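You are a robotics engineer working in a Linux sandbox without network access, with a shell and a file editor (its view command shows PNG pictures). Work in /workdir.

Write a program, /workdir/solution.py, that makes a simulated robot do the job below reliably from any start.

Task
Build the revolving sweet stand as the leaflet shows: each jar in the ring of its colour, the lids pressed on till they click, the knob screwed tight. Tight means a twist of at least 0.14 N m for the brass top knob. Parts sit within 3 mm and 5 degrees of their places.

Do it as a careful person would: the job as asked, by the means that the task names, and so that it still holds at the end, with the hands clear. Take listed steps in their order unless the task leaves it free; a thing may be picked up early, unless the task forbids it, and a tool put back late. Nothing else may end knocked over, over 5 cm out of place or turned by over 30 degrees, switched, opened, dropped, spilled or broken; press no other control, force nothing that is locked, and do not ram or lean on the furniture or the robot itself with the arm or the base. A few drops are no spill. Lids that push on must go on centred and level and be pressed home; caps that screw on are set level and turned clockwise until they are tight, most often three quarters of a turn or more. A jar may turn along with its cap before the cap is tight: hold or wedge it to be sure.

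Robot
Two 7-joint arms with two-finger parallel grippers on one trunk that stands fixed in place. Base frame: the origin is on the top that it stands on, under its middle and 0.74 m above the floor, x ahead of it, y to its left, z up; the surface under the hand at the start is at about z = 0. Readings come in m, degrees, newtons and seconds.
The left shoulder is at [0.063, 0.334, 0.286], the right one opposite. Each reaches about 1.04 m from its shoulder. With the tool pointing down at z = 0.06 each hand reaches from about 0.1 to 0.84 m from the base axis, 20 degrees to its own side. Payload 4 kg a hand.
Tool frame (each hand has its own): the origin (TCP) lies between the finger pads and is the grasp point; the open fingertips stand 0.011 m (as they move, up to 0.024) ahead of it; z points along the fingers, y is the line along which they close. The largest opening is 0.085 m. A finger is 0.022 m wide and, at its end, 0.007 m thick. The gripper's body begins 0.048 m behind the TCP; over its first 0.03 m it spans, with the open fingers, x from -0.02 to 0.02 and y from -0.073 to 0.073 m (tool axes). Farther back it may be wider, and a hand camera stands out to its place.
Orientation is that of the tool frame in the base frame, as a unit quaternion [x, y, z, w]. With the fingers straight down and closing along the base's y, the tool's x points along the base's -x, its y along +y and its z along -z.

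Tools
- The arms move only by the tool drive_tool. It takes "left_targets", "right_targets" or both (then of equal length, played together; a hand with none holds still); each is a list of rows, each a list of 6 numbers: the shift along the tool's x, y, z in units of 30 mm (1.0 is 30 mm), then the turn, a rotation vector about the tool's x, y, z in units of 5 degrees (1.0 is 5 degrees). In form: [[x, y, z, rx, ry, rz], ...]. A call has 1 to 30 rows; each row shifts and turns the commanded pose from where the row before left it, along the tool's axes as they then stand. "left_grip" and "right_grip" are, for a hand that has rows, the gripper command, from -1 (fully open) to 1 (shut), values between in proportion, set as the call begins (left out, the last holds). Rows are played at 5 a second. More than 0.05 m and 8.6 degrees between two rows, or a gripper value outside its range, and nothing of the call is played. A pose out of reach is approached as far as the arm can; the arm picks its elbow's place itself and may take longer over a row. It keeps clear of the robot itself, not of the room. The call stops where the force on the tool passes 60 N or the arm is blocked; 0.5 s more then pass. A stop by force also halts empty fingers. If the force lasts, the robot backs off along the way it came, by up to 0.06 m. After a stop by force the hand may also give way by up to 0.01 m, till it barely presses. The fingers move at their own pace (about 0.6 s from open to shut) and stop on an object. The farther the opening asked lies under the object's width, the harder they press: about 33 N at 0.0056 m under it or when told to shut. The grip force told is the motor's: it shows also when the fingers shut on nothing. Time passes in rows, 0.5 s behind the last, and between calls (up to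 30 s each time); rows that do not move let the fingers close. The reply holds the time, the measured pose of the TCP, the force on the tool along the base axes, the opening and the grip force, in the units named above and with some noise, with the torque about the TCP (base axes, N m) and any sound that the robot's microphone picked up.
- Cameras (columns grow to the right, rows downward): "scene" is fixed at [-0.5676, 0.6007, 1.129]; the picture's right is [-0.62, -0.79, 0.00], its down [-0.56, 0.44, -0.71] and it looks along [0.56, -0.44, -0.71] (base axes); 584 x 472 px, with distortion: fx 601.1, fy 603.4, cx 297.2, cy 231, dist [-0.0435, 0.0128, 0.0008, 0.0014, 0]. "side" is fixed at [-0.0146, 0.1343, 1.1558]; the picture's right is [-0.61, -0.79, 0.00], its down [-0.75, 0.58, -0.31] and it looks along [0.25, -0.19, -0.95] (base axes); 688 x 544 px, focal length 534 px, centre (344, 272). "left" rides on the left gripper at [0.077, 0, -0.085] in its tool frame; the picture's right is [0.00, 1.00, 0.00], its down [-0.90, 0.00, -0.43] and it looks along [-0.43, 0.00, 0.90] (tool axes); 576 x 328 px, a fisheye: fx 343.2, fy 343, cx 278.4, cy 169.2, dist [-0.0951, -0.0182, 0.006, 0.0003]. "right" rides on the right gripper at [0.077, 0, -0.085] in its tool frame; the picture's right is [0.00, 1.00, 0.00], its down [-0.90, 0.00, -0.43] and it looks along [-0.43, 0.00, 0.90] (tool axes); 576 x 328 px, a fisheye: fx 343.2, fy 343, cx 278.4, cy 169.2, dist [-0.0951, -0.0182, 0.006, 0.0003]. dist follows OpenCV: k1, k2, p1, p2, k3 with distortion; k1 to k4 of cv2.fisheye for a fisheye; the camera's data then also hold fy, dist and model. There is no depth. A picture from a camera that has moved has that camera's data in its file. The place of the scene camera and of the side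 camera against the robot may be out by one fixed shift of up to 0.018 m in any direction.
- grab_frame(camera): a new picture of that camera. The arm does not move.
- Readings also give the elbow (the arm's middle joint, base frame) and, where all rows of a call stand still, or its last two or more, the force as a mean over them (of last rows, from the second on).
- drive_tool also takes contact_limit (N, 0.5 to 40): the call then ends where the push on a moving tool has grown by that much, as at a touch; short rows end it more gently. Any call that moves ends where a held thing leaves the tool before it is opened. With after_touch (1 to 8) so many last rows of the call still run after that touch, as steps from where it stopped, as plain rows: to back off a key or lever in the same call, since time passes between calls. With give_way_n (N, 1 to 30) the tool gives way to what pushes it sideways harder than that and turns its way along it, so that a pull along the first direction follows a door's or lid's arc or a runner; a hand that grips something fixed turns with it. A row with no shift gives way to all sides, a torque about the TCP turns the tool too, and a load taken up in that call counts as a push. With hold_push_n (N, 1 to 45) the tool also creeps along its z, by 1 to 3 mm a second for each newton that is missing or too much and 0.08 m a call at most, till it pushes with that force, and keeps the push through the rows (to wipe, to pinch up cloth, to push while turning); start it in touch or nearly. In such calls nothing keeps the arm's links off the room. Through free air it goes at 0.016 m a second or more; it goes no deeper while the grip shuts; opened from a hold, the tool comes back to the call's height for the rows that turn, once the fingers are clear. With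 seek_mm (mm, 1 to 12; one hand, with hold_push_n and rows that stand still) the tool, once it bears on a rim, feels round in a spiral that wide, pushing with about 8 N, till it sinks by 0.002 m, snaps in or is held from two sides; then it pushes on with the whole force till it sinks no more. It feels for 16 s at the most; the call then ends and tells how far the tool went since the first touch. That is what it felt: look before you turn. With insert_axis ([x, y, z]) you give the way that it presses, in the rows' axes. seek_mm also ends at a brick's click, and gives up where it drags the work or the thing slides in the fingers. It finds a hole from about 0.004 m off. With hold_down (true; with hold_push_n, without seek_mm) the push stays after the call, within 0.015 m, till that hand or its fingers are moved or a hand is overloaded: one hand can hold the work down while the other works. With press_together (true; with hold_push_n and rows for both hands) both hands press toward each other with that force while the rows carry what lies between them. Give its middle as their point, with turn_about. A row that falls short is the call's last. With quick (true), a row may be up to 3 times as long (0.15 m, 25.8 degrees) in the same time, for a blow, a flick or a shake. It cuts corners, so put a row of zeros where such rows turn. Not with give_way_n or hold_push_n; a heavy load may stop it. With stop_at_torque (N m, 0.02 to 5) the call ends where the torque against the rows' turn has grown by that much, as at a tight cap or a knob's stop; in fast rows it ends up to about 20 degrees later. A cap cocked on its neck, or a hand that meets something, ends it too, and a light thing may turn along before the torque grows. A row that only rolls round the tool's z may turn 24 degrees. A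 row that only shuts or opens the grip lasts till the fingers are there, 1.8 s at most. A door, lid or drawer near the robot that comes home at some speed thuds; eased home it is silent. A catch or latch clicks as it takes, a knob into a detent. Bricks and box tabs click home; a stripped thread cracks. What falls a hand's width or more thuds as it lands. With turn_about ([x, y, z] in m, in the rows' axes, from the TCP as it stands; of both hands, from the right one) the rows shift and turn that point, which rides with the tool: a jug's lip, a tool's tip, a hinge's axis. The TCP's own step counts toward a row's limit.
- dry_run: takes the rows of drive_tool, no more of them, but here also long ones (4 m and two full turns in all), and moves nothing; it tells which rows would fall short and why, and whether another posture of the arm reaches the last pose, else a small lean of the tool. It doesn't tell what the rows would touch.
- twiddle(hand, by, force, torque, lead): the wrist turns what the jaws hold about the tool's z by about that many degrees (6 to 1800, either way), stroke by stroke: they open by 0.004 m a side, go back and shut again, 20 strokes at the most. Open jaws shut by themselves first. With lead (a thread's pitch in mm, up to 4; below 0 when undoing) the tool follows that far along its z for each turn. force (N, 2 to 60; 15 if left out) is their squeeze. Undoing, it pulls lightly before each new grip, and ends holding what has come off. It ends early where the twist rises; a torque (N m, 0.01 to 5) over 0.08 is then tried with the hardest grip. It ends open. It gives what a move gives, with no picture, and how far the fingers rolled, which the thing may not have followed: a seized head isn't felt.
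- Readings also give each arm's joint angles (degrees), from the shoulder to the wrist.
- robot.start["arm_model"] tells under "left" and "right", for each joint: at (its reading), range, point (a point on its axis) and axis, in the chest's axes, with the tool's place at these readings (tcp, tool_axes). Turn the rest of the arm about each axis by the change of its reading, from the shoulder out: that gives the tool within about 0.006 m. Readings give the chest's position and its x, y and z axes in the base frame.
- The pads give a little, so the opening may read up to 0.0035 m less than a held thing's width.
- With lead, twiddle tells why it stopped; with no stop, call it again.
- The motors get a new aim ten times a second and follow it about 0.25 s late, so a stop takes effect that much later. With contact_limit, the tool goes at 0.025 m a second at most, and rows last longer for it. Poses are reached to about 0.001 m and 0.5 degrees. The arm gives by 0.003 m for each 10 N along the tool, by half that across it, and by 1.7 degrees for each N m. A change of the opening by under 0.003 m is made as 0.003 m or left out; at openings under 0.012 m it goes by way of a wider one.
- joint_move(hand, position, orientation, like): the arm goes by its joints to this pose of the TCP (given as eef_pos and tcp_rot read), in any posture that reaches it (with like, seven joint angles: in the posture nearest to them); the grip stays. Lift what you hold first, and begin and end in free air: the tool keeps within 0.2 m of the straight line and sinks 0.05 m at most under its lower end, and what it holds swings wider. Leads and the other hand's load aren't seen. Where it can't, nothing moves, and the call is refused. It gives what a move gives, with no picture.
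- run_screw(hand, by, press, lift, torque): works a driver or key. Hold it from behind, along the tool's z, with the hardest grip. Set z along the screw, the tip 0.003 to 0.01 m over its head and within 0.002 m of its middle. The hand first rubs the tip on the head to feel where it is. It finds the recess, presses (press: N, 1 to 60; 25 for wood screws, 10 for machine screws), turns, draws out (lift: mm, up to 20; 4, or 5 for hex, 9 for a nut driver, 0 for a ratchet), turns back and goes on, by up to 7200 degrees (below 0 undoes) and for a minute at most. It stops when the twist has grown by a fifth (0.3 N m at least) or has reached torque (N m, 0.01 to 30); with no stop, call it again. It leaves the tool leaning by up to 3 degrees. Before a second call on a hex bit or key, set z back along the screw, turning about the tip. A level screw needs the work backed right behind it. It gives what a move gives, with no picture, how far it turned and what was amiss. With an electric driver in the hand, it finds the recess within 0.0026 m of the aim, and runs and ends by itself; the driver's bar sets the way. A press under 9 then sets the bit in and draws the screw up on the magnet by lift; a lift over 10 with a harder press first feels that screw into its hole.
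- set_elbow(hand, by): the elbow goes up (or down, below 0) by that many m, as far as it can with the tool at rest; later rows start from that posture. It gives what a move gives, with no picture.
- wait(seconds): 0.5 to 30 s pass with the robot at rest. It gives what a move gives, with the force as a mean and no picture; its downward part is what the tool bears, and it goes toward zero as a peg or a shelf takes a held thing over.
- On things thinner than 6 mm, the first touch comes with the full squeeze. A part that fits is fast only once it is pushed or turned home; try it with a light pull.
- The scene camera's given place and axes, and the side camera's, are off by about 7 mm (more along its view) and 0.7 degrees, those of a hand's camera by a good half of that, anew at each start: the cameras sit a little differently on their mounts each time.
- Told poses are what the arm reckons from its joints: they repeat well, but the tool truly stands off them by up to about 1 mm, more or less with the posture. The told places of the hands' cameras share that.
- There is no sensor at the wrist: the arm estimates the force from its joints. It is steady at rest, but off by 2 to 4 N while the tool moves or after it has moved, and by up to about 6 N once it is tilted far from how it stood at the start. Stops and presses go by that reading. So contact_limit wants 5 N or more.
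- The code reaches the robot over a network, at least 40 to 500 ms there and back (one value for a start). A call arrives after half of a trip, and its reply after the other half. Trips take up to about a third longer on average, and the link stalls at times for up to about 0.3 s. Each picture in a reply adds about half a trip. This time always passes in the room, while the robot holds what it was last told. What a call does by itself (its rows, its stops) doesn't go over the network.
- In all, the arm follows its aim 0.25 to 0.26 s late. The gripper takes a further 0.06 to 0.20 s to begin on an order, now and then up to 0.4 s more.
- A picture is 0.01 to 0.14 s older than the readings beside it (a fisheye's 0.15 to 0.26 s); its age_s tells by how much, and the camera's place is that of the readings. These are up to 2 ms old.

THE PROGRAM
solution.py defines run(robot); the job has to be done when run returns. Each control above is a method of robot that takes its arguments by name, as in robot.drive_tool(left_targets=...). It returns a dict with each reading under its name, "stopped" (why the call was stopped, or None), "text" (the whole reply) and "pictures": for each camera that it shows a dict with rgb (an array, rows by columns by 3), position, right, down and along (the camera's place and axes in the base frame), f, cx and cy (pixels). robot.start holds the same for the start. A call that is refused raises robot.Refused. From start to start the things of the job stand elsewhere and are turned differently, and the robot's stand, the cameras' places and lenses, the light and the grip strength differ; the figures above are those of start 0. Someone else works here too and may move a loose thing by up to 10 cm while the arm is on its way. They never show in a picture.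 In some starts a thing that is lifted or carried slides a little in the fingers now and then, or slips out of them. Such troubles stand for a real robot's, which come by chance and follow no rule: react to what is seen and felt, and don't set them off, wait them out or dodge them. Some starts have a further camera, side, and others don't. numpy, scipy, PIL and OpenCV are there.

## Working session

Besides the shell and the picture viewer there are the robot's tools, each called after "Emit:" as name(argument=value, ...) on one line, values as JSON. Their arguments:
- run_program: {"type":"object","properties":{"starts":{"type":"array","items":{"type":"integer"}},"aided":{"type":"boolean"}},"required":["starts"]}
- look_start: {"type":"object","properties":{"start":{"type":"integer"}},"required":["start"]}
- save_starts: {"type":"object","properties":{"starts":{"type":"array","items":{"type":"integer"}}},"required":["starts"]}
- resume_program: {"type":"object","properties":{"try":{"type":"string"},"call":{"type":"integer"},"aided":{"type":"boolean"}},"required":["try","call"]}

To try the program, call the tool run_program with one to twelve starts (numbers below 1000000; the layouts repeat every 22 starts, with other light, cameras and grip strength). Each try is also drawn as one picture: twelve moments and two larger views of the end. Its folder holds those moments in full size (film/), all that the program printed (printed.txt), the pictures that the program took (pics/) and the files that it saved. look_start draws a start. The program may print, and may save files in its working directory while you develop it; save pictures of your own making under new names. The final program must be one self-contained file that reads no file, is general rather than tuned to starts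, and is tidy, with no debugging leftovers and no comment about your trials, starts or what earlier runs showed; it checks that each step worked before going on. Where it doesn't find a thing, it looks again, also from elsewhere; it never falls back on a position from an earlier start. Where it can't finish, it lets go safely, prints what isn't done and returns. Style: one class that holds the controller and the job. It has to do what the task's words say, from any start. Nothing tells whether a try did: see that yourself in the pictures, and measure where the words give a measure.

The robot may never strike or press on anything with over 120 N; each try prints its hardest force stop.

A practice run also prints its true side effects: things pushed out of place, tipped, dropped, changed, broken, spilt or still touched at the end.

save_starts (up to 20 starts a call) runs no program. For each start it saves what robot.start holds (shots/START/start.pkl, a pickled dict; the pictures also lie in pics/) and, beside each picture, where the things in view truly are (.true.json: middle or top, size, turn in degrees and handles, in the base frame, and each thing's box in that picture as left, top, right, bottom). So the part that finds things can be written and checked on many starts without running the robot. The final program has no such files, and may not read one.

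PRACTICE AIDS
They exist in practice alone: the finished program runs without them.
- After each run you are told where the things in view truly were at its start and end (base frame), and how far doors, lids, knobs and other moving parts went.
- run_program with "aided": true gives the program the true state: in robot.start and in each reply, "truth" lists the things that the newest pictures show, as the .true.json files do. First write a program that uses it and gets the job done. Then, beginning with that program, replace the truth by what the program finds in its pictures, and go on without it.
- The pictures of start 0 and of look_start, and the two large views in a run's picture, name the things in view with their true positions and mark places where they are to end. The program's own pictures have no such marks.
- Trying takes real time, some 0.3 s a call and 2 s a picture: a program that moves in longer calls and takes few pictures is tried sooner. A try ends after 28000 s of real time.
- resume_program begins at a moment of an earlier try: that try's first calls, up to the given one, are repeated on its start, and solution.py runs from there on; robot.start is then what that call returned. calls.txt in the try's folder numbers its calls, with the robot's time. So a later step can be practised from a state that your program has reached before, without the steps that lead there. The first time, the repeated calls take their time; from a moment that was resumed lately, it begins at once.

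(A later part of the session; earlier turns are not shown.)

```bash
cd /workdir; cat src/c_plan.py src/m_class.py
```

```text
# ---------------------------------------------------------------- planning a pick and a carry

def worry(value, least, ample):
    """Cost of a margin: nothing when it is ample, rising as it shrinks, endless under the least."""
    return np.where(value < least, np.inf, 3 * np.maximum(1 - value / ample, 0) ** 2)


def posture_cost(arm, joints):
    """Cost of standing near a joint's end, with a straight wrist or with a stretched elbow."""
    return (worry(joint_room(arm, joints), 4 * DEG, 28 * DEG) + 0.3 * worry(np.abs(joints[..., 5]), 0, 25 * DEG)
            + 0.5 * worry(joints[..., 3], 14 * DEG, 40 * DEG))


def best_postures(arm, tcp, axes, room, keep=1):
    """The best few postures for each tool pose, and their costs."""
    swivel, flip = (v.ravel() for v in np.meshgrid(np.array([0, 15, -15, 32, -32, 55, -55]) * DEG, (1, -1)))
    joints = postures(arm, tcp[:, None], axes[:, None], swivel, flip)
    cost = posture_cost(arm, joints) + 0.6 * np.abs(swivel)
    fine = np.isfinite(cost)
    cost[fine] += worry(arm_gap(arm, joints[fine], room), 0.008, 0.04)
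    order = np.argsort(cost, axis=1)[:, :keep]
    return np.take_along_axis(joints, order[..., None], 1), np.take_along_axis(cost, order, 1)


def line(start, end, steps):
    return start[..., None, :] + np.linspace(0, 1, steps + 1)[1:, None] * (end - start)[..., None, :]


def at_height(points, height):
    return points + UP * np.asarray(height - points[..., 2])[..., None]


def approach(tcp, axes):
    """Where a hand waits over a grasp, and where it takes its close look."""
    look = tcp - 0.05 * axes[..., 2] + 0.012 * UP
    return at_height(look, np.maximum(look[..., 2], 0.23)), look


def grasp_offset(part, heading, tilt):
    """From a part's underside to the TCP of the hand that holds it."""
    return part.hold * UP - (tool_axes(heading, tilt) @ grip_point(part, tilt)[..., None])[..., 0]


def jaw_opening(part, picking):
    return min(part.width + (0.022 if picking else 0.012), FULL_OPENING)


def grasp_gap(part, tcp, axes, room, picking):
    """Least free distance round an open hand on its way to or from a part."""
    path = tcp[..., None, :] + np.array([0.004, 0.025, 0.05, 0.075, 0.1, 0.13])[:, None] * UP
    if picking:
        above, look = approach(tcp, axes)
        path = np.concatenate([path, line(tcp, look, 3), line(look, above, 4)], -2)
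    return hand_gap(hand_balls(jaw_opening(part, picking)), path, axes[..., None, :, :], room).min(-1)


def ends(arm, part, spots, tilts, headings, room, picking):
    """All ways to have the hand at a part that stands at one of the spots, with their costs."""
    spot, tilt, heading = (v.ravel() for v in np.meshgrid(np.arange(len(spots)), tilts, headings))
    tcp, axes, keep = spots[spot] + grasp_offset(part, heading, tilt), tool_axes(heading, tilt), 1 + picking
    cost = worry(grasp_gap(part, tcp, axes, room, picking), 0.003, 0.022) + 0.5 * np.abs(tilt)
    if picking:
        cost += 0.2 * worry(postures(arm, approach(tcp, axes)[0], axes, 0 * tilt, 1)[:, 3], 14 * DEG, 40 * DEG)
    index = np.flatnonzero(np.isfinite(cost))
    joints, strain = best_postures(arm, tcp[index], axes[index], room, keep)
    index, cost = np.repeat(index, keep), (cost[index, None] + strain).ravel()
    fine = np.isfinite(cost)
    index = index[fine]
    return Record(spot=spot[index], tilt=tilt[index], heading=heading[index], tcp=tcp[index], cost=cost[fine],
                  joints=joints.reshape(-1, 7)[fine])


def carry_path(arm, start, end, height, heading, turn, tilt, pitch):
    """TCPs and axes of carries: up to the height, over while turning and pitching, and down. See TOP and HOVER."""
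    top, hover = at_height(start, np.maximum(height, start[..., 2])), at_height(end, height)
    tcps = np.concatenate([line(start, top, 5), swing(arm.shoulder, top, hover, 16), line(hover, end, 4)], -2)
    shares = np.concatenate([np.zeros(5), np.linspace(0, 1, 17)[1:], np.ones(4)])
    return tcps, tool_axes(heading[..., None] + turn[..., None] * shares, tilt[..., None] + pitch[..., None] * shares)


def route_cost(arm, joints, tcps, axes):
    """Cost of the arm's postures along tool paths that begin at these joint angles, and the postures."""
    route, miss = follow(arm, joints, tcps, axes)
    jump = np.abs(np.diff(route, axis=1)).max((1, 2))
    cost = (worry(joint_room(arm, route).min(1), 4 * DEG, 25 * DEG) + worry(50 * DEG - jump, 0, 30 * DEG)
            + posture_cost(arm, route[:, -1]))
    return np.where(miss > 0.002, np.inf, cost), route


def way_round(angle):
    """The number of the direction in ALL_ROUND that is nearest to an angle."""
    return np.round(angle / ALL_ROUND[1]).astype(int) % len(ALL_ROUND)


def plan_carries(arm, part, starts, finishes, lifts, room, most=12):
    """Carries from one of the starts to one of the finishes, whose tilt differs from the start's by its pitch.

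    The finishes also tell what it costs to go on from each spot, for each way round that the part may lie there.
    """
    first, last = np.nonzero(np.abs((starts.tilt + starts.pitch)[:, None] - finishes.tilt) < 1e-3)
    pair, lift, round_about = (v.ravel() for v in np.meshgrid(np.arange(len(first)), lifts, (False, True)))
    first, last = first[pair], last[pair]
    bearings = [np.arctan2(*(p - arm.shoulder)[:, 1::-1].T) for p in (starts.tcp[first], finishes.tcp[last])]
    sweep = wrap(bearings[1] - bearings[0])
    twist = wrap(finishes.heading[last] - starts.heading[first] - sweep)
    twist -= round_about * np.sign(twist) * 2 * np.pi
    cost = starts.cost[first] + finishes.cost[last] + 0.2 * np.abs(twist) + 4 * (lift - min(lifts))
    cost += finishes.onward[finishes.spot[last], way_round(starts.yaw + twist + sweep)]
    chance = np.random.default_rng(0).exponential(size=len(cost))
    index = np.argsort(np.log(chance) + 2.5 * cost)[:25 * most]  # the cheap ones, with some variety
    if not len(index):
        return []
    first, last, turn = first[index], last[index], (twist + sweep)[index]
    start, end, tilt, heading = starts.tcp[first], finishes.tcp[last], starts.tilt[first], starts.heading[first]
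    height = np.maximum(lift[index] + grasp_offset(part, heading, tilt)[:, 2], end[:, 2] + 0.01)
    tcps, axes = carry_path(arm, start, end, height, heading, turn, tilt, starts.pitch[first])
    strain, route = route_cost(arm, starts.joints[first], tcps, axes)
    cost, plans, load = cost[index] + strain, [], carried_balls(part)
    for i in np.argsort(cost):
        if not np.isfinite(cost[i]) or len(plans) >= most:
            break
        centres = (tcps[i] + axes[i] @ grip_point(part, tilt[i]))[TOP:HOVER + 1, None] + load[:, :3]
        gap = min(hand_gap(hand_balls(part.width), tcps[i, 2:22], axes[i, 2:22], room).min(),
                  gaps(centres, load[:, 3], room).min() + 0.008, arm_gap(arm, route[i], room).min() - 0.004)
        if gap > 0.004:
            plans.append(Record(cost=cost[i] + worry(gap, 0, 0.02), source=starts.spot[first[i]], start=start[i],
                                joints=starts.joints[first[i]], tilt=tilt[i], pitch=starts.pitch[first[i]],
                                heading=heading[i], turn=turn[i], tcps=tcps[i], axes=axes[i],
                                spot=finishes.spot[last[i]], finishes=finishes, lifts=lifts))
    return plans


def steady(arm, joints, tcps):
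    """The postures along a path on which the tool keeps the axes that it has at these joint angles."""
    axes = np.broadcast_to(forward(arm, joints)[3], (1, len(tcps), 3, 3))
    return follow(arm, joints[None], tcps[None], axes)[0][0]


def posture_gap(arm, joints, room):
    """Least free distance round a whole arm with an open, empty hand."""
    _, _, tcp, axes = forward(arm, joints)
    return np.minimum(np.minimum(hand_gap(hand_balls(FULL_OPENING), tcp, axes, room), tcp[..., 2] - 0.06),
                      arm_gap(arm, joints, room) + 0.015)


def stations(arm, joints):
    """Postures over a posture: drawn in toward the parked one, or with the tool lifted straight up."""
    tcp = forward(arm, joints)[2]
    drawn_in = joints + np.array([0, 0.3, 0.6, 1])[:, None] * (PARKED - joints) * [0, 1, 1, 1, 1, 1, 0]
    return np.vstack([drawn_in, steady(arm, joints, line(tcp, tcp + 0.24 * UP, 6))[1::2]])


def waypoints(arm, start, goal, room, random):
    """Two postures, and free ones round and between them at which a joint move can end: with the tool pointing down."""
    stops = np.vstack([stations(arm, start), stations(arm, goal)])
    first, second = random.choice(stops, (2, 800))
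    spread = random.normal(size=(800, 7)) * random.uniform(0, 30 * DEG, (800, 1))
    stops = np.vstack([stops, first + random.uniform(0, 0.5, (800, 1)) * (second - first) + spread])
    sound = ((forward(arm, stops)[3][:, 2, 2] < -0.25) & (joint_room(arm, stops) > 6 * DEG)
             & (np.abs(stops[:, 5]) > 15 * DEG) & (posture_gap(arm, stops, room) > 0.03))
    return np.vstack([start, goal, stops[sound][:120]])


def leg_times(arm, stops):
    """Seconds for a joint move between any two stops; endless where the tool would stray or sink too far for one."""
    first, second = np.triu_indices(len(stops), 1)
    tcps = forward(arm, np.linspace(stops[first], stops[second], 7))[2]
    strays = np.linalg.norm(np.cross(tcps - tcps[0], unit(tcps[-1] - tcps[0])), axis=2).max(0)
    sinks = tcps[[0, -1], :, 2].min(0) - tcps[..., 2].min(0)
    times = np.full((len(stops), len(stops)), np.inf)
    times[first, second] = np.where((strays > 0.175) | (sinks > 0.037), np.inf,
                                    1.5 + np.abs(stops[first] - stops[second]).max(1) / (20 * DEG))
    return np.minimum(times, times.T)


def leg_risk(arm, leg, ends, room):
    """Extra cost of a joint move that comes close to something; it may, near the two ends of the whole way."""
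    route = np.linspace(*leg, 2 + int(np.abs(leg[1] - leg[0]).max() / (4 * DEG)))
    gap = posture_gap(arm, np.vstack([ends, route]), room)
    wanted = np.minimum((gap[:2] - 0.003 + 0.06 * np.abs(route[:, None] - ends).max(2)).min(1), 0.045)
    return 1000 * max((wanted - gap[2:]).max(), 0) if (gap[2:] > np.minimum(wanted, 0.01)).all() else np.inf


def plan_transit(arm, start, goal, room, random):
    """The stops after start of a safe and quick way by joint moves to a posture; none if there is no way."""
    stops = waypoints(arm, start, goal, room, random)
    costs = leg_times(arm, stops)
    checked, best = np.zeros(costs.shape, bool), (np.inf, [])
    for _ in range(400):
        totals, before = dijkstra(costs, indices=0, return_predecessors=True)
        if not np.isfinite(totals[1]):
            break
        way = [1]
        while way[0]:
            way.insert(0, before[way[0]])
        legs = [(i, j) for i, j in zip(way, way[1:]) if not checked[i, j]]
        for i, j in legs:
            costs[i, j] = costs[j, i] = costs[i, j] + leg_risk(arm, stops[[i, j]], stops[:2], room)
            checked[i, j] = checked[j, i] = True
        best = min(best, (costs[way[:-1], way[1:]].sum(), way[1:]))
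        if not legs:
            break
    return stops[best[1]]


def viewpoints(arm, mount, point, distance, room):
    """Postures in which a hand's camera has a clear view down on a point, with their costs and the camera's places."""
    tilt, heading = (v.ravel() for v in np.meshgrid(np.array([-50, -30, -10, 10, 25]) * DEG, np.arange(12) * 30 * DEG))
    axes = tool_axes(heading, tilt)
    eyes = point - distance * axes @ mount[1][:, 2]
    joints, cost = (v[:, 0] for v in best_postures(arm, eyes - axes @ mount[0], axes, room))
    posts = room.cylinders[room.cylinders[:, 4] > 0.25]
    blocked = [hidden(eye, point + 0.05 * level(np.arange(4) * np.pi / 2), posts).mean() for eye in eyes]
    cost = cost + worry(posture_gap(arm, joints, room), 0.025, 0.06) + 2 * np.abs(tilt + 0.2) + 8 * np.array(blocked)
    return [view for view in zip(cost, joints, eyes) if np.isfinite(view[0])]


# ---------------------------------------------------------------- the controller and the job

class SweetStand:
    """Finds the parts with the hand cameras and builds the stand, one part at a time."""

    def __init__(self, robot):
        self.robot, self.state = robot, dict(robot.start)
        chest = np.array(robot.start["chest position"])
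        self.arms = {hand: make_arm(robot.start["arm_model"][hand], chest) for hand in HANDS}
        self.aims = {hand: self.pose(hand) for hand in HANDS}
        self.told = {hand: told_mount(robot.start["pictures"][hand], *self.pose(hand)) for hand in HANDS}
        self.mounts, self.whites = dict(self.told), {}
        self.things, self.walls, self.stand_views, self.seen_at = [], [], [], []
        self.random, self.clicked, self.carrying = np.random.default_rng(0), False, None

    # ------------------------------------------------------------ what is known

    def every(self, kind, fitted=None):
        return [thing for thing in self.things if thing.kind == kind and fitted in (None, thing.fitted)]

    def the(self, kind):
        return next(iter(self.every(kind)), None)

    def besides(self, *things):
        return [other for other in self.things if all(other is not thing for thing in things)]

    def loose(self):
        return [thing for thing in self.things if thing.kind in PARTS and not thing.fitted]

    def room(self, things, hand=None, parked=True):
        """The robot's trunk, the wall and these things; for a hand, also the other arm."""
        cylinders = TRUNK + [(*arm.shoulder[:2], 0.05, 0, 0.33) for arm in self.arms.values()]
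        cylinders += [cylinder for thing in things for cylinder in cylinders_of(thing)]
        if hand:
            other = HANDS[hand == "left"]
            cylinders += arm_cylinders(self.arms[other], PARKED if parked else self.joints(other))
        return Record(cylinders=np.array(cylinders),
                      solids=self.walls + [faces_of(thing) for thing in things if thing.kind in CORNERS])

    def off_board(self, point):
        """How far a point lies outside the board's nearest side, and the angle at which that side faces."""
        if not (board := self.the("board")):
            return np.inf, 0.0
        distances = faces_of(board)[:4] @ np.append(point, 1)
        return distances.max(), board.yaw + distances.argmax() * np.pi / 2

    def askew(self, thing):
        """Whether a thing may be leaning on the board's edge."""
        return thing.kind in ("knob", "lid") and thing.at[2] > 0 and self.off_board(thing.at)[0] > -0.003

    def goal(self, thing, colour=None):
        """Where a thing's underside belongs on the stand: on the spindle, or in the ring of this colour."""
        goal = at_height(self.the("foot").at, PARTS[thing.kind].seat)
        if colour:
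            goal += RING_CIRCLE * level(self.the("turntable").yaw + COLOURS.index(colour) * np.pi / 2)
        return goal

    # ------------------------------------------------------------ moving

    def call(self, control, **arguments):
< truncated lines 280-281 >
...update(reply)
        self.clicked |= any(sound in str(reply.get("heard")) for sound in ("snap", "click"))
        return reply

    def pose(self, hand):
        return np.array(self.state[hand + "_eef_pos"]), Rotation.from_quat(self.state[hand + "_tcp_rot"]).as_matrix()

    def joints(self, hand):
        return np.array(self.state[hand + "_joint angles"]) * DEG

    def play(self, hand, rows, **options):
        """Plays rows and keeps track of the commanded pose, which the readings follow only within a millimetre."""
        tcp, tool = self.aims[hand]
        for row in rows:
            tcp, tool = tcp + tool @ row[:3] * 0.03, tool @ Rotation.from_rotvec(row[3:] * 5 * DEG).as_matrix()
        stopped = self.call("drive_tool", **{hand + "_targets": rows.tolist()}, **options)["stopped"]
        here, axes = self.pose(hand)
        share = 1 if stopped or "hold_push_n" in options or np.linalg.norm(here - tcp) > 0.003 else 0.35
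        lag = Rotation.from_matrix(tool.T @ axes).as_rotvec()
        self.aims[hand] = tcp + share * (here - tcp), tool @ Rotation.from_rotvec(share * lag).as_matrix()
        return stopped

    def drive(self, hand, tcps, axes=None, speed=0.22, **options):
        """Moves the tool through poses, starting and ending gently. Gives the reason if the move was stopped."""
        tcp, tool = self.aims[hand]
        tcps = np.vstack([tcp, tcps])
        axes = np.broadcast_to(tool if axes is None else axes, (len(tcps) - 1, 3, 3))
        turns = Rotation.from_matrix(np.concatenate([tool[None], axes]))
        needs = np.maximum(np.linalg.norm(np.diff(tcps, axis=0), axis=1) / (0.2 * speed),
                           (turns[:-1].inv() * turns[1:]).magnitude() / (8 * DEG))
        marks = np.append(0, np.cumsum(needs + 1e-6))
        pace = np.ones(int(marks[-1]) + 1 + (marks[-1] > 1))
        if len(pace) > 2:
            pace[[0, -1]] = 0.5
        times = np.minimum(np.append(0, np.cumsum(pace)) / pace.sum() * marks[-1], marks[-1])
        points = np.column_stack([np.interp(times, marks, column) for column in tcps.T])
        turns = Slerp(marks, turns)(times)
        rows = np.hstack([turns[:-1].inv().apply(np.diff(points, axis=0)) / 0.03,
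                          (turns[:-1].inv() * turns[1:]).as_rotvec() / (5 * DEG)])
        for first in range(0, len(rows), 30):
            if stopped := self.play(hand, rows[first:first + 30], **options):
                return stopped
        return None

    def rise(self, hand, height):
        if self.aims[hand][0][2] < height - 0.002:
            self.drive(hand, at_height(self.aims[hand][0], height), speed=0.15)

    def grip(self, hand, opening):
        self.play(hand, np.zeros((1, 6)), **{hand + "_grip": float(np.clip(1 - 2 * opening / FULL_OPENING, -1, 1))})

    def push_down(self, hand, force, **options):
        down = self.aims[hand][1].T @ -UP
        return self.play(hand, np.zeros((4, 6)), hold_push_n=force, insert_axis=down.tolist(), **options)

    def transit(self, hand, goal):
        """Takes an empty hand through free air to a posture. Tells whether it got there."""
        arm, room = self.arms[hand], self.room(self.things, hand, parked=False)
        for _ in range(6):
            try:
                for joints in plan_transit(arm, self.joints(hand), goal, room, self.random):
                    _, _, tcp, axes = forward(arm, joints)
                    self.call("joint_move", hand=hand, position=tcp.tolist(), like=(joints / DEG).tolist(),
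                              orientation=Rotation.from_matrix(axes).as_quat().tolist())
                    self.aims[hand] = self.pose(hand)
                    if np.abs(self.joints(hand) - joints).max() > 15 * DEG:
                        break
            except self.robot.Refused:
                continue
            if all(np.abs(now - wanted).max() < 0.03 for now, wanted in zip(self.pose(hand), forward(arm, goal)[2:])):
                return True
        return False

    def park(self, hand):
        if np.abs(self.joints(hand) - PARKED).max() > 15 * DEG and not self.transit(hand, PARKED):
            raise RuntimeError(f"the {hand} arm finds no way back")

    def reach(self, hand, posture):
        self.park(HANDS[hand == "left"])
        return self.transit(hand, posture)

    # ------------------------------------------------------------ looking

    def look(self, hand):
        picture = self.call("grab_frame", camera=hand)["pictures"][hand]
        machine = TRUNK + [cylinder for side in HANDS
                           for cylinder in arm_cylinders(self.arms[side], self.joints(side), side != hand)]
        view = make_view(hand, picture, *self.pose(hand), self.state[hand + "_opening"], machine)
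        aim(view, self.mounts[hand])
        if hand not in self.whites:
            self.whites[hand] = table_colour(view)
        develop(view, self.whites[hand])
        self.hide_leaflet([view])
        return view

    def hide_leaflet(self, views):
        """Blanks out the leaflet, whose drawings look like the parts."""
        for view, leaflet in itertools.product(views, self.every("leaflet")):
            corners = leaflet.at + Rotation.from_rotvec(leaflet.yaw * UP).apply(CORNERS["leaflet"])
            grid = np.linspace(np.linspace(corners[0], corners[1], 6), np.linspace(corners[3], corners[2], 6), 5)
            for row, column in itertools.product(range(4), range(5)):
                paint(view, grid[row:row + 2, column:column + 2].reshape(-1, 3))

    def look_at(self, point, distance, earlier=()):
        """A view down on a point, from another side than the earlier views; none if no hand gets there."""
        choices = []
        for hand, arm in self.arms.items():
            for cost, joints, eye in viewpoints(arm, self.mounts[hand], point, distance, self.room(self.things, hand)):
                cost += 0.8 * np.abs(joints - self.joints(hand)).max()
                choices.append((cost + 4 * sum(np.linalg.norm(eye - view.eye) < 0.15 for view in earlier), hand, joints))
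        for _, hand, joints in sorted(choices, key=lambda choice: choice[0])[:4]:
            if self.reach(hand, joints):
                return [self.look(hand)]
        return []

    def candidates(self, views, thing, bounds, height, lean=0.0):
        """The places within bounds where the views show a thing: on the table, on the board's top or on its peg."""
        others, board = self.besides(thing), self.the("board")
        if height and board:
            limits = around(board.at, 0.125)
            bounds = [pick(pair) for pick, pair in zip((max, min, max, min), zip(bounds, limits))]
        if bounds[0] >= bounds[1] or bounds[2] >= bounds[3]:
            return []
        room = self.room(self.besides(thing, board) if height == PEG_SEAT else others)
        found = search(views, altered(thing, at=height * UP, lean=lean), others, room, bounds)
        if height == PEG_SEAT and board:
            pegs = board.at + np.outer([-SHORT_PEG, SHORT_PEG], level(board.yaw))
            return [place for place in found if np.linalg.norm((pegs - place.at)[:, :2], axis=1).min() < 0.02]
        return [place for place in found
                if height != BOARD_TOP or self.off_board(place.at)[0] < 0.004 + radius_of(place) * (not lean)]

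    def locate(self, views, thing, bounds, least=0.9, fallen=False):
        """Puts a thing where the views best show it within bounds. Tells whether they show it well enough."""
        board, known = self.the("board"), any(thing is other for other in self.things)
        heights = (0.0, BOARD_TOP) if board and thing.kind in SMALL else (0.0,)
        leans = (0, *TOPPLED[thing.kind].leans) if fallen and thing.kind in TOPPLED else (0,)
        found = self.candidates(views, thing, bounds, PEG_SEAT) if thing.kind == "washer" else []
        if max(map(merit, found), default=0) < least and (thing.kind != "washer" or self.the("knob")):  # they look alike
            found += [place for height, lean in itertools.product(heights, leans)
                      for place in self.candidates(views, thing, bounds, height, lean * DEG)]
        best = max(found, key=likelihood, default=None)
        if not best or merit(best) < least:
            thing.at = best.at if best and not known else thing.at
            return False
        if thing is board and np.cos(best.yaw - thing.yaw) < 0:
            best.yaw += np.pi
        thing.at, thing.yaw, thing.lean = best.at, best.yaw, best.lean
        if self.askew(thing):
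            thing.at[2] -= 0.002
        if thing.at[2] == PEG_SEAT and board and (thing.at - board.at) @ level(board.yaw) > 0:
            board.yaw += np.pi
        if not known:
            self.things.append(thing)
        return True

    def hunt(self, thing, fallen=False):
        """Looks for a thing: round its last or likeliest place from two sides, then over the whole table.

        One that may have fallen is then looked at closely from two sides, to see how it lies.
        """
        lookouts = np.array(list(itertools.product(np.arange(0.04, 1, 0.21), np.arange(-0.56, 0.6, 0.28), [0.01])))
        lookouts = lookouts[gaps(lookouts, 0, self.room(self.every("leaflet"))) > 0.01]
        lookouts = lookouts[np.argsort(np.linalg.norm(lookouts - thing.at, axis=1))]
        views = []
        for point in [at_height(thing.at, 0.01)] * 2 + list(lookouts):
            views = views[-3:] + self.look_at(point, 0.4, views)
            if not (views and self.locate(views, thing, around(point, 0.22), fallen=fallen)):
                continue
            if not fallen:
                return
            self.notice_moves(views[-1], thing)
            close = self.look_at(at_height(thing.at, 0.02), 0.27)
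            close += self.look_at(at_height(thing.at, 0.02), 0.27, close)
            if self.locate(close if len(close) > 1 else close + views, thing, around(thing.at, 0.08), fallen=True):
                return
        raise RuntimeError(f"cannot find the {name_of(thing)}")

    def notice_moves(self, view, target):
        """Follows the things in a view that no longer are where they were."""
        for thing in self.every("board") + self.loose():
            if thing is not target and np.linalg.norm(view.eye - thing.at) < 0.45:
                seen = settle([view], thing, cores(self.besides(thing)), 0.006)
                if seen.share > 0.4 and seen.fit < 0.25:
                    self.locate([view], thing, around(thing.at, 0.12), least=1.25, fallen=thing.kind in ("jar", "sign"))

    def survey(self):
        """Looks over the table from high postures, sets the cameras right and finds everything on it."""
        body = np.vstack([link_balls(forward(self.arms[hand], self.joints(hand))[0]) for hand in HANDS]
                         + [placed(hand_balls(FULL_OPENING), *self.pose(hand)) for hand in HANDS])
        self.walls = [np.append(-way, max(least, (body @ way).max() + 0.08))[None]  # until the real wall is known
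                      for way, least in zip(level(np.array([0, 90, -90]) * DEG), (0.68, 0.44, 0.44))]
        for hand in HANDS:
            self.rise(hand, 0.34)
        self.walls.append(np.append(UP, -0.27)[None])
        views, careful = [], self.walls
        for swing_in in (0, 15, 30):
            self.walls = careful
            for hand in sorted(HANDS, key=lambda hand: abs(self.pose(hand)[0][1])):
                for posture in [*SURVEY[::1 if self.joints(hand)[6] > 0 else -1] + np.eye(7)[0] * swing_in * DEG, PARKED]:
                    if self.transit(hand, posture):
                        views.append(self.look(hand))
            self.walls, self.things = [], []
            if views and all(self.locate(views, unseen(kind), TABLE, 0.7) for kind in ("foot", "turntable")):
                for reach in (0.013, 0.003):
                    calibrate(views, self.mounts, self.told, self.things, reach)
                if self.locate(views, unseen("leaflet"), TABLE):
                    break
        else:
            self.walls = careful
            raise RuntimeError("cannot find the foot, the turntable and the leaflet")
        leaflet = self.the("leaflet")
        facing = level(np.round(leaflet.yaw / (np.pi / 2)) * np.pi / 2)
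        self.walls = [np.append(facing, 0.11 - leaflet.at @ facing)[None]]
        self.hide_leaflet(views)
        board = unseen("board")
        if not self.locate(views, board, TABLE, 1.35):
            self.hunt(board)
        wanted = [unseen("sign"), *(unseen("jar", colour) for colour in COLOURS), altered(board, kind="washer"),
                  *map(unseen, ("knob", "lid", "lid", "lid", "lid"))]
        missing = [thing for thing in wanted if not self.locate(views, thing, TABLE)]
        calibrate(views, self.mounts, self.told, self.every("foot") + self.every("turntable") + self.every("lid"), 0.003)
        for thing in missing:
            self.hunt(thing)

    def measure_stand(self, views, held=None):
        """Finds where the stand is and how it is turned, from new views and the last since it was touched.

        Tells whether the new views show it.
        """
        if not views:
            return False
        views, covers = blank(views, cylinders_of(held) if held else [], 0.008), cores(self.besides(held))
        foot, parts = self.the("foot"), [thing for thing in self.things if thing.fitted]
        base = next(iter(self.every("turntable", True)), foot)
        riders, turn = [part for part in parts if part.colour], 16 * DEG * (base is not foot)
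        together = self.stand_views[-2:] + views
        seen = settle(together, base, covers, 0.004, turn, riders)
        fresh = settle(views, seen, covers, 0.003)
        if fresh.share < 0.15 or fresh.fit < 0.25:
            others = self.besides(held, *parts)
            found = [place for place in search(views, base, others, self.room(others), around(base.at, 0.12))
                     if merit(place) > 1.05 and place.share > 0.35]
            if not found:
                return False
            seen, together = max(found, key=merit), views
        self.stand_views = together
        if seen.share < 0.35 or seen.fit < 0.3:
            return False
        base.yaw, foot.at = seen.yaw, at_height(seen.at, 0.0)
        for part in parts:
            part.at = self.goal(part, part.colour) - PARTS[part.kind].sink * UP
        return True

    def inspect_stand(self, part=None):
        """Takes a fresh look at the stand, from further sides if need be. Tells whether it shows, with this part on."""
        self.stand_views, tried = [], []
        for _ in range(4):
            views = self.look_at(at_height(self.the("foot").at, 0.06), 0.33, tried)
            tried += views
            if self.measure_stand(views):
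                seen = part and settle(self.stand_views, part, cores(self.besides(part)), 0.002)
                if not part or (seen.share > 0.3 and seen.fit > 0.3):
                    return True
        return False
```

```bash
cd /workdir; cat src/n_job.py src/z_run.py; cat dev/tail.py
```

```text
    # ------------------------------------------------------------ taking and setting down

    def plans(self, thing, sources, goals, tilts, lifts, doubt=0.0, most=12, righting=0.0, onward=0.0):
        """Carries by either hand from one of the sources to one of the goals. The more doubt, the more chance decides.

        A toppled thing is gripped across its axis, and swung toward upright by righting.
        """
        if not (len(sources) and len(goals)):
            return []
        part, lying, plans = part_of(thing), 0 < thing.lean < np.pi, []
        landed = altered(part, hold=rest_height(thing.kind, thing.lean - righting)) if thing.lean else part
        headings = thing.yaw + np.array([0, np.pi]) if lying else ALL_ROUND
        for hand, arm in self.arms.items():
            room = self.room(self.besides(thing), hand)
            starts = ends(arm, part, sources, np.array(tilts) * DEG, headings, room, True)
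            starts.yaw, starts.pitch = thing.yaw, -righting * np.sign(starts.tilt)
            starts.cost += doubt * self.random.uniform(size=len(starts.cost))
            starts.cost[lying * starts.pitch * np.cos(starts.heading - thing.yaw) < 0] = np.inf
            if self.askew(thing) and len(sources) == 1:
                starts.cost += 4 * np.abs(np.sin(starts.heading - self.off_board(thing.at)[1]))
            if len(starts.cost):
                finishes = ends(arm, landed, goals, np.unique(starts.tilt + starts.pitch), ALL_ROUND, room, False)
                finishes.onward = onward + np.zeros((len(goals), len(ALL_ROUND)))
                plans += [altered(plan, hand=hand, part=part, thing=thing, goals=goals)
                          for plan in plan_carries(arm, part, starts, finishes, lifts, room, most)]
        return sorted(plans, key=lambda plan: plan.cost)

    def free_spots(self, thing, radius):
        """Places to set a thing down, well spread. They lie among the other things, and so on the table."""
        known = [other.at for other in self.things] + [arm.shoulder for arm in self.arms.values()] + self.seen_at
        spots = np.array(list(itertools.product(np.arange(0.1, 0.8, 0.02), np.arange(-0.6, 0.6, 0.02), [0.0])))
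        spots = spots[Delaunay(np.array(known)[:, :2]).find_simplex(spots[:, :2]) >= 0]
        gap = np.minimum(gaps(spots + 0.005 * UP, radius, self.room(self.besides(thing)), far=0.2),
                         np.linalg.norm(spots - self.the("foot").at, axis=1) - 0.12 - radius)
        cramped = sum(np.maximum(0.33 - np.linalg.norm((spots - arm.shoulder)[:, :2], axis=1), 0)
                      for arm in self.arms.values())
        worth = np.minimum(gap, 0.05) - 0.3 * cramped - 0.03 * np.abs(spots[:, :2] - (0.35, 0)).sum(1)
        worth[gap < 0.015], chosen = -np.inf, []
        while len(chosen) < 10 and np.isfinite(worth.max(initial=-np.inf)):
            chosen.append(spots[worth.argmax()])
            worth[np.linalg.norm(spots - chosen[-1], axis=1) < 0.09] = -np.inf
        return np.array(chosen).reshape(-1, 3)

    def plans_upright(self, thing, doubt):
        """Carries that swing a toppled thing a quarter turn toward upright, or else lay it where that can be done."""
        spots = self.free_spots(thing, radius_of(altered(thing, lean=thing.lean - np.pi / 2)))
        if plans := self.plans(thing, thing.at[None], spots, RIGHTING_TILTS, ASIDE_LIFTS, doubt, 24, np.pi / 2):
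            return plans
        spots = self.free_spots(thing, radius_of(thing))
        onward = np.full((len(spots), len(ALL_ROUND)), np.inf)
        for hand, arm in self.arms.items():
            room = self.room(self.besides(thing), hand)
            grips = ends(arm, part_of(thing), spots, np.array(RIGHTING_TILTS) * DEG, ALL_ROUND, room, True)
            np.minimum.at(onward, (grips.spot, way_round(grips.heading + np.pi * (grips.tilt > 0))), grips.cost)
        return self.plans(thing, thing.at[None], spots, TILTS, ASIDE_LIFTS, doubt, 24, onward=onward)

    def plans_aside(self, thing, goals, doubt):
        """Carries to a free spot; with goals, to one from which there is a carry on to them, whose cost is added."""
        if thing.lean:
            return self.plans_upright(thing, doubt)
        part, spots = PARTS[thing.kind], self.free_spots(thing, radius_of(thing))
        onward = np.full(len(spots), np.inf if len(goals) else 0.0)
        for plan in self.plans(thing, spots, goals, part.tilts[:3], part.lifts, most=40):
            onward[plan.source] = min(onward[plan.source], plan.cost)
        best = np.argsort(onward)[:min(np.isfinite(onward).sum(), 5)]
        return self.plans(thing, thing.at[None], spots[best], sorted({*TILTS, *part.tilts}), ASIDE_LIFTS, doubt, 24,
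                          onward=onward[best, None])

    def holds(self, plan):
        return abs(self.state[plan.hand + "_opening"] - plan.part.width + 0.001) < 0.0045

    def held_at(self, plan):
        return self.pose(plan.hand)[0] - plan.offset

    def adjusted(self, plan):
        """The plan for where its thing was just seen and for how the arm really stands; none if the way isn't free."""
        arm, room = self.arms[plan.hand], self.room(self.besides(plan.thing), plan.hand)
        tcp = plan.thing.at + grasp_offset(plan.part, plan.heading, plan.tilt)
        if np.linalg.norm(tcp - plan.start) > 0.02 or grasp_gap(plan.part, tcp, plan.axes[0], room, True) < 0.001:
            return None
        joints = steady(arm, self.joints(plan.hand), line(self.pose(plan.hand)[0], tcp, 3))[-1]
        starts = Record(yaw=plan.thing.yaw, **{key: np.array([value]) for key, value in dict(
            spot=0, tilt=plan.tilt, pitch=plan.pitch, heading=plan.heading, tcp=tcp, cost=0.0, joints=joints).items()})
        plans = plan_carries(arm, plan.part, starts, plan.finishes, plan.lifts, room, 6)
        return altered(plan, **vars(min(plans, key=lambda plan: plan.cost))) if plans else None

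    def over_start(self, plan):
        """The posture in which a plan's hand waits over its thing."""
        above, look = approach(plan.start, plan.axes[0])
        return steady(self.arms[plan.hand], plan.joints, np.vstack([line(plan.start, look, 3), line(look, above, 4)]))[-1]

    def confirm(self, view, thing):
        """Finds a thing in the close look that comes before a grip. A toppled one has to lie as it was seen to."""
        if not thing.lean:
            return self.locate([view], thing, around(thing.at, 0.12))
        seen = settle([view], thing, cores(self.things), 0.005, 8 * DEG)
        thing.at = seen.at
        return seen.fit > 0.25

    def take(self, plans):
        """Looks closely at a thing, grips it and carries it to over its goal, by the first plan that a hand gets to.

        Gives the plan as it was done, or none.
        """
        if not (plan := next((plan for plan in plans[:6] if self.reach(plan.hand, self.over_start(plan))), None)):
            return None
        hand, thing, axes = plan.hand, plan.thing, plan.axes[0]
        above, look = approach(plan.start, axes)
        self.grip(hand, jaw_opening(plan.part, True))
        self.drive(hand, [above, look], axes, 0.15)
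        view = self.look(hand)
        self.notice_moves(view, thing)
        found = self.confirm(view, thing)
        if found and part_of(thing) == plan.part and (plan := self.adjusted(plan)):
            self.drive(hand, plan.start + 0.6 * (approach(plan.start, axes)[1] - plan.start), axes, 0.1)
            self.drive(hand, plan.start, axes, 0.03, contact_limit=12)
            if np.linalg.norm(self.pose(hand)[0] - plan.start) < 0.004:
                self.grip(hand, 0)
                if self.holds(plan):
                    return self.carry(plan)
                self.grip(hand, jaw_opening(plan.part, True))
            found = False
        self.drive(hand, [look, above], axes, 0.12)
        if not found:
            self.hunt(thing, fallen=True)
        return None

    def carry(self, plan):
        hand, thing, self.carrying = plan.hand, plan.thing, plan
        plan.origin, plan.offset = thing.at, plan.tcps[-1] - plan.goals[plan.spot]
        stopped = (self.drive(hand, plan.tcps[:TOP + 1], plan.axes[:TOP + 1], 0.12)
                   or self.drive(hand, plan.tcps[TOP + 1:HOVER + 1], plan.axes[TOP + 1:HOVER + 1]))
        thing.at = self.held_at(plan)
        if not stopped and self.holds(plan) and np.linalg.norm(self.pose(hand)[0] - plan.tcps[HOVER]) < 0.01:
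            thing.yaw += plan.turn
            return plan
        self.put_back(plan)
        return None

    def put_back(self, plan):
        """Sets a held thing down where it came from. If it has left the fingers, finds it again."""
        hand, thing = plan.hand, plan.thing
        if self.holds(plan):
            step = np.linalg.norm(plan.tcps[:HOVER + 1] - self.pose(hand)[0], axis=1).argmin()
            if not self.drive(hand, plan.tcps[step::-1], plan.axes[step::-1], 0.15):
                self.drive(hand, plan.start - 0.002 * UP, plan.axes[0], 0.03, contact_limit=8)
        lost = not self.holds(plan)
        self.release(plan, at_height(self.held_at(plan), 0.0) if lost else plan.origin)
        if lost or thing.lean:
            self.hunt(thing, fallen=True)

    def release(self, plan, at):
        self.grip(plan.hand, jaw_opening(plan.part, False))
        self.rise(plan.hand, max(plan.tcps[HOVER, 2], 0.24))
        plan.thing.at, self.carrying = at, None

    def lower(self, plan, goal, limit=8):
        """Lowers a held thing toward its goal until it bears on something. Gives how high over the goal that is."""
        stopped = self.drive(plan.hand, goal - 0.007 * UP + plan.offset, plan.axes[HOVER], 0.03, contact_limit=limit)
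        plan.thing.at = self.held_at(plan)
        return plan.thing.at[2] - goal[2] if stopped else -np.inf

    def set_aside(self, plans):
        """Takes a thing to a free spot."""
        if plan := self.take(plans):
            spot = plan.goals[plan.spot]
            if not self.drive(plan.hand, spot + 0.03 * UP + plan.offset, plan.axes[HOVER], 0.12):
                self.lower(plan, spot)
            if not self.holds(plan):
                return self.put_back(plan)
            self.release(plan, spot)
            if plan.thing.lean:
                self.hunt(plan.thing, fallen=True)

    def make_room(self, point, distance, keep):
        """Sets aside the nearest loose thing within a distance of a point, if there is one."""
        def apart(thing):
            return np.linalg.norm((thing.at - point)[:2]) - radius_of(thing)

        for thing in sorted(self.loose(), key=apart):
            if thing is not keep and apart(thing) < distance and (plans := self.plans_aside(thing, [], 1.0)):
                self.set_aside(plans)
                return True
        return False

    def fetch(self, thing, colours, doubt):
        """Takes a thing to over one of its goals, by way of a free spot where the direct way is poor."""
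        part, failures = PARTS[thing.kind], 0
        for _ in range(14):
            goals = np.array([self.goal(thing, colour) for colour in colours])
            upright = not (thing.lean or self.askew(thing))
            direct = self.plans(thing, thing.at[None], goals, part.tilts, part.lifts, doubt) if upright else []
            cost = direct[0].cost if direct else np.inf
            worthwhile = not direct or (cost > 6 + doubt and thing.kind not in ("washer", "turntable"))
            aside = self.plans_aside(thing, goals, doubt) if worthwhile else []
            if aside and aside[0].cost + 1 < cost:
                self.set_aside(aside)
            elif direct:
                if plan := self.take(direct):
                    return plan
            elif not self.make_room(thing.at if failures % 2 == 0 else goals[0], 0.2, thing):
                break
            failures += 1
            doubt += 0.4
        raise RuntimeError(f"cannot take the {name_of(thing)} to the stand")

    # ------------------------------------------------------------ the job

    def seat(self, plan, goal):
        """Lowers a held thing onto its goal, feeling for the opening where it catches. Tells whether it got there."""
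        hand, thing, slack = plan.hand, plan.thing, plan.part.slack
        threaded, way = thing.kind in ("washer", "turntable", "sign"), [at_height(goal, thing.at[2])]
        if thing.kind in ("jar", "lid"):
            way.append(goal + 0.03 * UP)
        self.drive(hand, way + plan.offset, plan.axes[HOVER], 0.1)
        for _ in range(4 if threaded else 1):
            high = self.lower(plan, goal, 12 if threaded and thing.at[2] < 0.16 else 8)
            if not self.holds(plan):
                return thing.kind in ("knob", "lid") and self.regrip(plan, goal)
            if high < slack:
                return threaded or high > -0.005
            found = "two sides" in str(self.push_down(hand, 10, seek_mm=5))
            thing.at = self.held_at(plan)
            goal, high = at_height(thing.at, goal[2]), thing.at[2] - goal[2]
            if self.holds(plan) and high < (0.015 if found else slack):
                return True
            if thing.at[2] > SPINDLE_TOP - 0.004:
                break
        return False

    def regrip(self, plan, goal):
        """Feels for a thing that has slid out of the fingers over its goal, and grips it there."""
        self.grip(plan.hand, jaw_opening(plan.part, False))
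        self.drive(plan.hand, goal + plan.offset, plan.axes[HOVER], 0.03, contact_limit=8)
        self.grip(plan.hand, 0)
        plan.thing.at = self.held_at(plan)
        return self.holds(plan) and plan.thing.at[2] < goal[2] + plan.part.slack

    def press_home(self, plan):
        """Presses a lid until it clicks."""
        for force in (16, 28, 42):
            if not self.clicked and self.holds(plan):
                self.push_down(plan.hand, force)
        return self.clicked

    def screw_tight(self, plan):
        """Turns the knob clockwise until the twist has twice risen to the torque asked for."""
        hand, tight = plan.hand, 0
        for turn in range(12):
            torque = KNOB_TORQUE if turn < 9 else 0.7 * KNOB_TORQUE  # fingers that slip never feel the full torque
            reply = self.call("twiddle", hand=hand, by=45 if tight else 360, force=15, torque=torque, lead=KNOB_PITCH)
            self.aims[hand] = self.pose(hand)
            tight = tight + 1 if "torque asked" in str(reply["stopped"]) else 0
            if tight == 2:
                return True
        return False

    def put_on(self, plan, colour):
        """Seats a held thing, and presses a lid home or screws the knob tight. Tells whether that was felt to work."""
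        thing, self.clicked = plan.thing, False
        for _ in range(2):
            if not self.measure_stand([self.look(plan.hand)], thing):
                self.measure_stand([self.look(HANDS[plan.hand == "left"])], thing)
            goal = self.goal(thing, colour)
            if np.linalg.norm((goal - thing.at)[:2]) > 0.025:
                break
            done, self.stand_views = self.seat(plan, goal), []
            if thing.kind == "lid":
                done = abs(thing.at[2] - goal[2]) < 0.012 and self.press_home(plan)
            elif thing.kind == "knob" and done and not self.screw_tight(plan):
                self.release(plan, goal)
                raise RuntimeError("the knob does not get tight")
            if done or not self.holds(plan):
                return done
            self.rise(plan.hand, plan.tcps[HOVER, 2])
            thing.at = self.held_at(plan)
        return False

    def fit(self, thing, colours=(None,)):
        """Puts a thing on the stand: on the spindle, or at the ring of one of these colours."""
        for attempt in range(4):
            plan = self.fetch(thing, colours, attempt)
            colour = colours[plan.spot]
            done = self.put_on(plan, colour)
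            if done or not self.holds(plan):
                self.release(plan, self.goal(thing, colour) - plan.part.sink * UP)
                thing.fitted, thing.colour = True, colour
                if thing.kind in ("knob", "lid"):  # the twist and the click tell more than a picture
                    self.inspect_stand()
                else:
                    done = self.inspect_stand(thing)
                if done:
                    return
                thing.fitted, thing.at = False, at_height(thing.at, 0.0)
                self.hunt(thing, fallen=True)
            else:
                self.put_back(plan)
            self.inspect_stand()
        raise RuntimeError(f"the {name_of(thing)} does not go on")

    def nearest_loose(self, kind):
        return min(self.every(kind, False), key=lambda thing: np.linalg.norm(thing.at - self.the("foot").at))

    def build(self):
        self.survey()
        self.seen_at = [thing.at for thing in self.things]
        self.inspect_stand()
        self.fit(self.the("washer"))
        for _ in range(4):
            if not self.make_room(self.the("foot").at, 0.106, self.the("turntable")):
                break
        for kind in ("turntable", "sign", "knob"):
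            self.fit(self.the(kind))
        for _ in COLOURS:
            jar = self.nearest_loose("jar")
            self.fit(jar, [jar.colour])
        for _ in COLOURS:
            closed = [lid.colour for lid in self.every("lid", True)]
            self.fit(self.nearest_loose("lid"), [colour for colour in COLOURS if colour not in closed])

    def let_go(self):
        if self.carrying:
            self.rise(self.carrying.hand, self.carrying.tcps[HOVER, 2])
            self.put_back(self.carrying)

    def work(self):
        """Builds the stand, takes the hands clear, and says what is left undone."""
        for step in (self.build, self.let_go, *(partial(self.park, hand) for hand in HANDS)):
            try:
                step()
            except (RuntimeError, self.robot.Refused) as trouble:
                print("Stopped:", trouble)
        undone = [name_of(thing) for thing in self.loose()] if self.seen_at else ["all parts"]
        print("Not done: " + ", ".join(undone) if undone else "The stand is built.")


def run(robot):
    SweetStand(robot).work()


import pickle, time, traceback
np.set_printoptions(precision=3, suppress=True, linewidth=200)
class Dev(SweetStand):
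    depth = 0
    def __init__(self, robot):
        super().__init__(robot)
        self.log, self.n, self.out, self.T = [('start', {}, dict(robot.start))], 0, open('trace.txt', 'w'), {}
    def note(self, *w):
        print(f"{self.n:4} {self.state['clock']:6.0f}", '  ' * self.depth, *w, file=self.out, flush=True)
    def call(self, control, **a):
        t0, c0 = time.time(), self.state['clock']
        try: r = super().call(control, **a)
        except self.robot.Refused as e:
            self.n += 1; self.note('REFUSED', control, str(e)[:200]); raise
        self.n += 1
        self.log.append((control, a, dict(self.state) | dict(real=time.time() - t0, sim=self.state['clock'] - c0, stopped=r.get('stopped'), heard=r.get('heard'), pictures=r.get('pictures'), tag=getattr(self, 'tag', ''))))
        if r.get('stopped') or r.get('heard'): self.note('.', control, [k for k in a if 'targets' not in k], str(r.get('stopped'))[:110], r.get('heard'))
        return r
    def true(self, thing):
        T = [u for u in self.state.get('truth', []) if u['name'].split()[-1] == thing.kind and (thing.kind != 'jar' or u['name'].startswith(thing.colour))]
        if not T: return ''
        at = lambda u: np.r_[u['centre'][:2], u['centre'][2] - u['size'][2] / 2]
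        u = min(T, key=lambda u: np.linalg.norm(at(u) - thing.at))
        yaw = f" yaw {wrap(thing.yaw - u['yaw'] * DEG - np.pi / 4) / DEG:.0f}" if thing.kind == 'turntable' else ''
        return f"err {((thing.at - at(u)) * 1e3).round(1)}{yaw}" + (f" TILT {u['tilt']}" if u['tilt'] > 2 else '')
    def show(self, v):
        if isinstance(v, Record) and hasattr(v, 'kind'): return f"<{name_of(v)} {v.at}{f' LEAN {v.lean / DEG:.0f} y{v.yaw / DEG:.0f}' if v.lean else ''} {self.true(v)}>"
        if isinstance(v, Record) and hasattr(v, 'tcps'):
            return f"<{v.hand} t{v.tilt / DEG:.0f} h{v.heading / DEG:.0f} r{v.turn / DEG:.0f} c{v.cost:.1f} to {v.goals[v.spot]} {self.show(v.thing)} op {self.state[v.hand + '_opening']}>"
        if isinstance(v, (list, tuple)) and len(v) and isinstance(v[0], Record): return f"[{len(v)}]" + (self.show(v[0]) if not hasattr(v[0], 'rgb') else '')
        if isinstance(v, Record): return '<>'
        if isinstance(v, float): return f'{v:.4f}'
        if isinstance(v, tuple): return str(np.array(v))
        if isinstance(v, np.ndarray) and v.shape == (7,): return str((v / DEG).round())
        return str(v).replace('\n', '')[:60]
def traced(name, enter):
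    def f(self, *a, **k):
        if enter: self.note(name, *map(self.show, a)); self.depth += 1
        t0, tag, self.tag = time.process_time(), getattr(self, 'tag', ''), name
        try: r = getattr(super(Dev, self), name)(*a, **k)
        finally: self.depth -= enter; self.tag = tag
        extra = self.show(self.the('turntable') if self.the('turntable').fitted else self.the('foot')) if name == 'measure_stand' else ''
        self.note('=' * enter + name, *map(self.show, a), '->', self.show(r), extra, f'({time.process_time() - t0:.1f}s)')
        return r
    setattr(Dev, name, f)
for name in 'survey fit hunt take put_back set_aside make_room seat put_on regrip press_home screw_tight inspect_stand'.split(): traced(name, True)
for name in 'locate confirm measure_stand lower transit plans adjusted look_at'.split(): traced(name, False)
_search, _settle = search, settle
def search(views, like, *a):
    found = _search(views, like, *a)
    if DEV: DEV[0].note('  search', name_of(like), like.at[2], round(like.lean / DEG), *[f'{p.at[:2]} s{p.score:.2f} f{p.fit:.2f} sh{p.share:.2f}' for p in sorted(found, key=merit)[::-1][:3]])
    return found
DEV = []
def run(robot):
    d = Dev(robot); t0 = time.time(); DEV[:] = [d]
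    try: d.work()
    except BaseException:
        print(traceback.format_exc()[-900:]); d.note(traceback.format_exc())
    finally:
        d.note('real', time.time() - t0, 'cpu', time.process_time()); pickle.dump(d.log, open('log.pkl', 'wb'))
```

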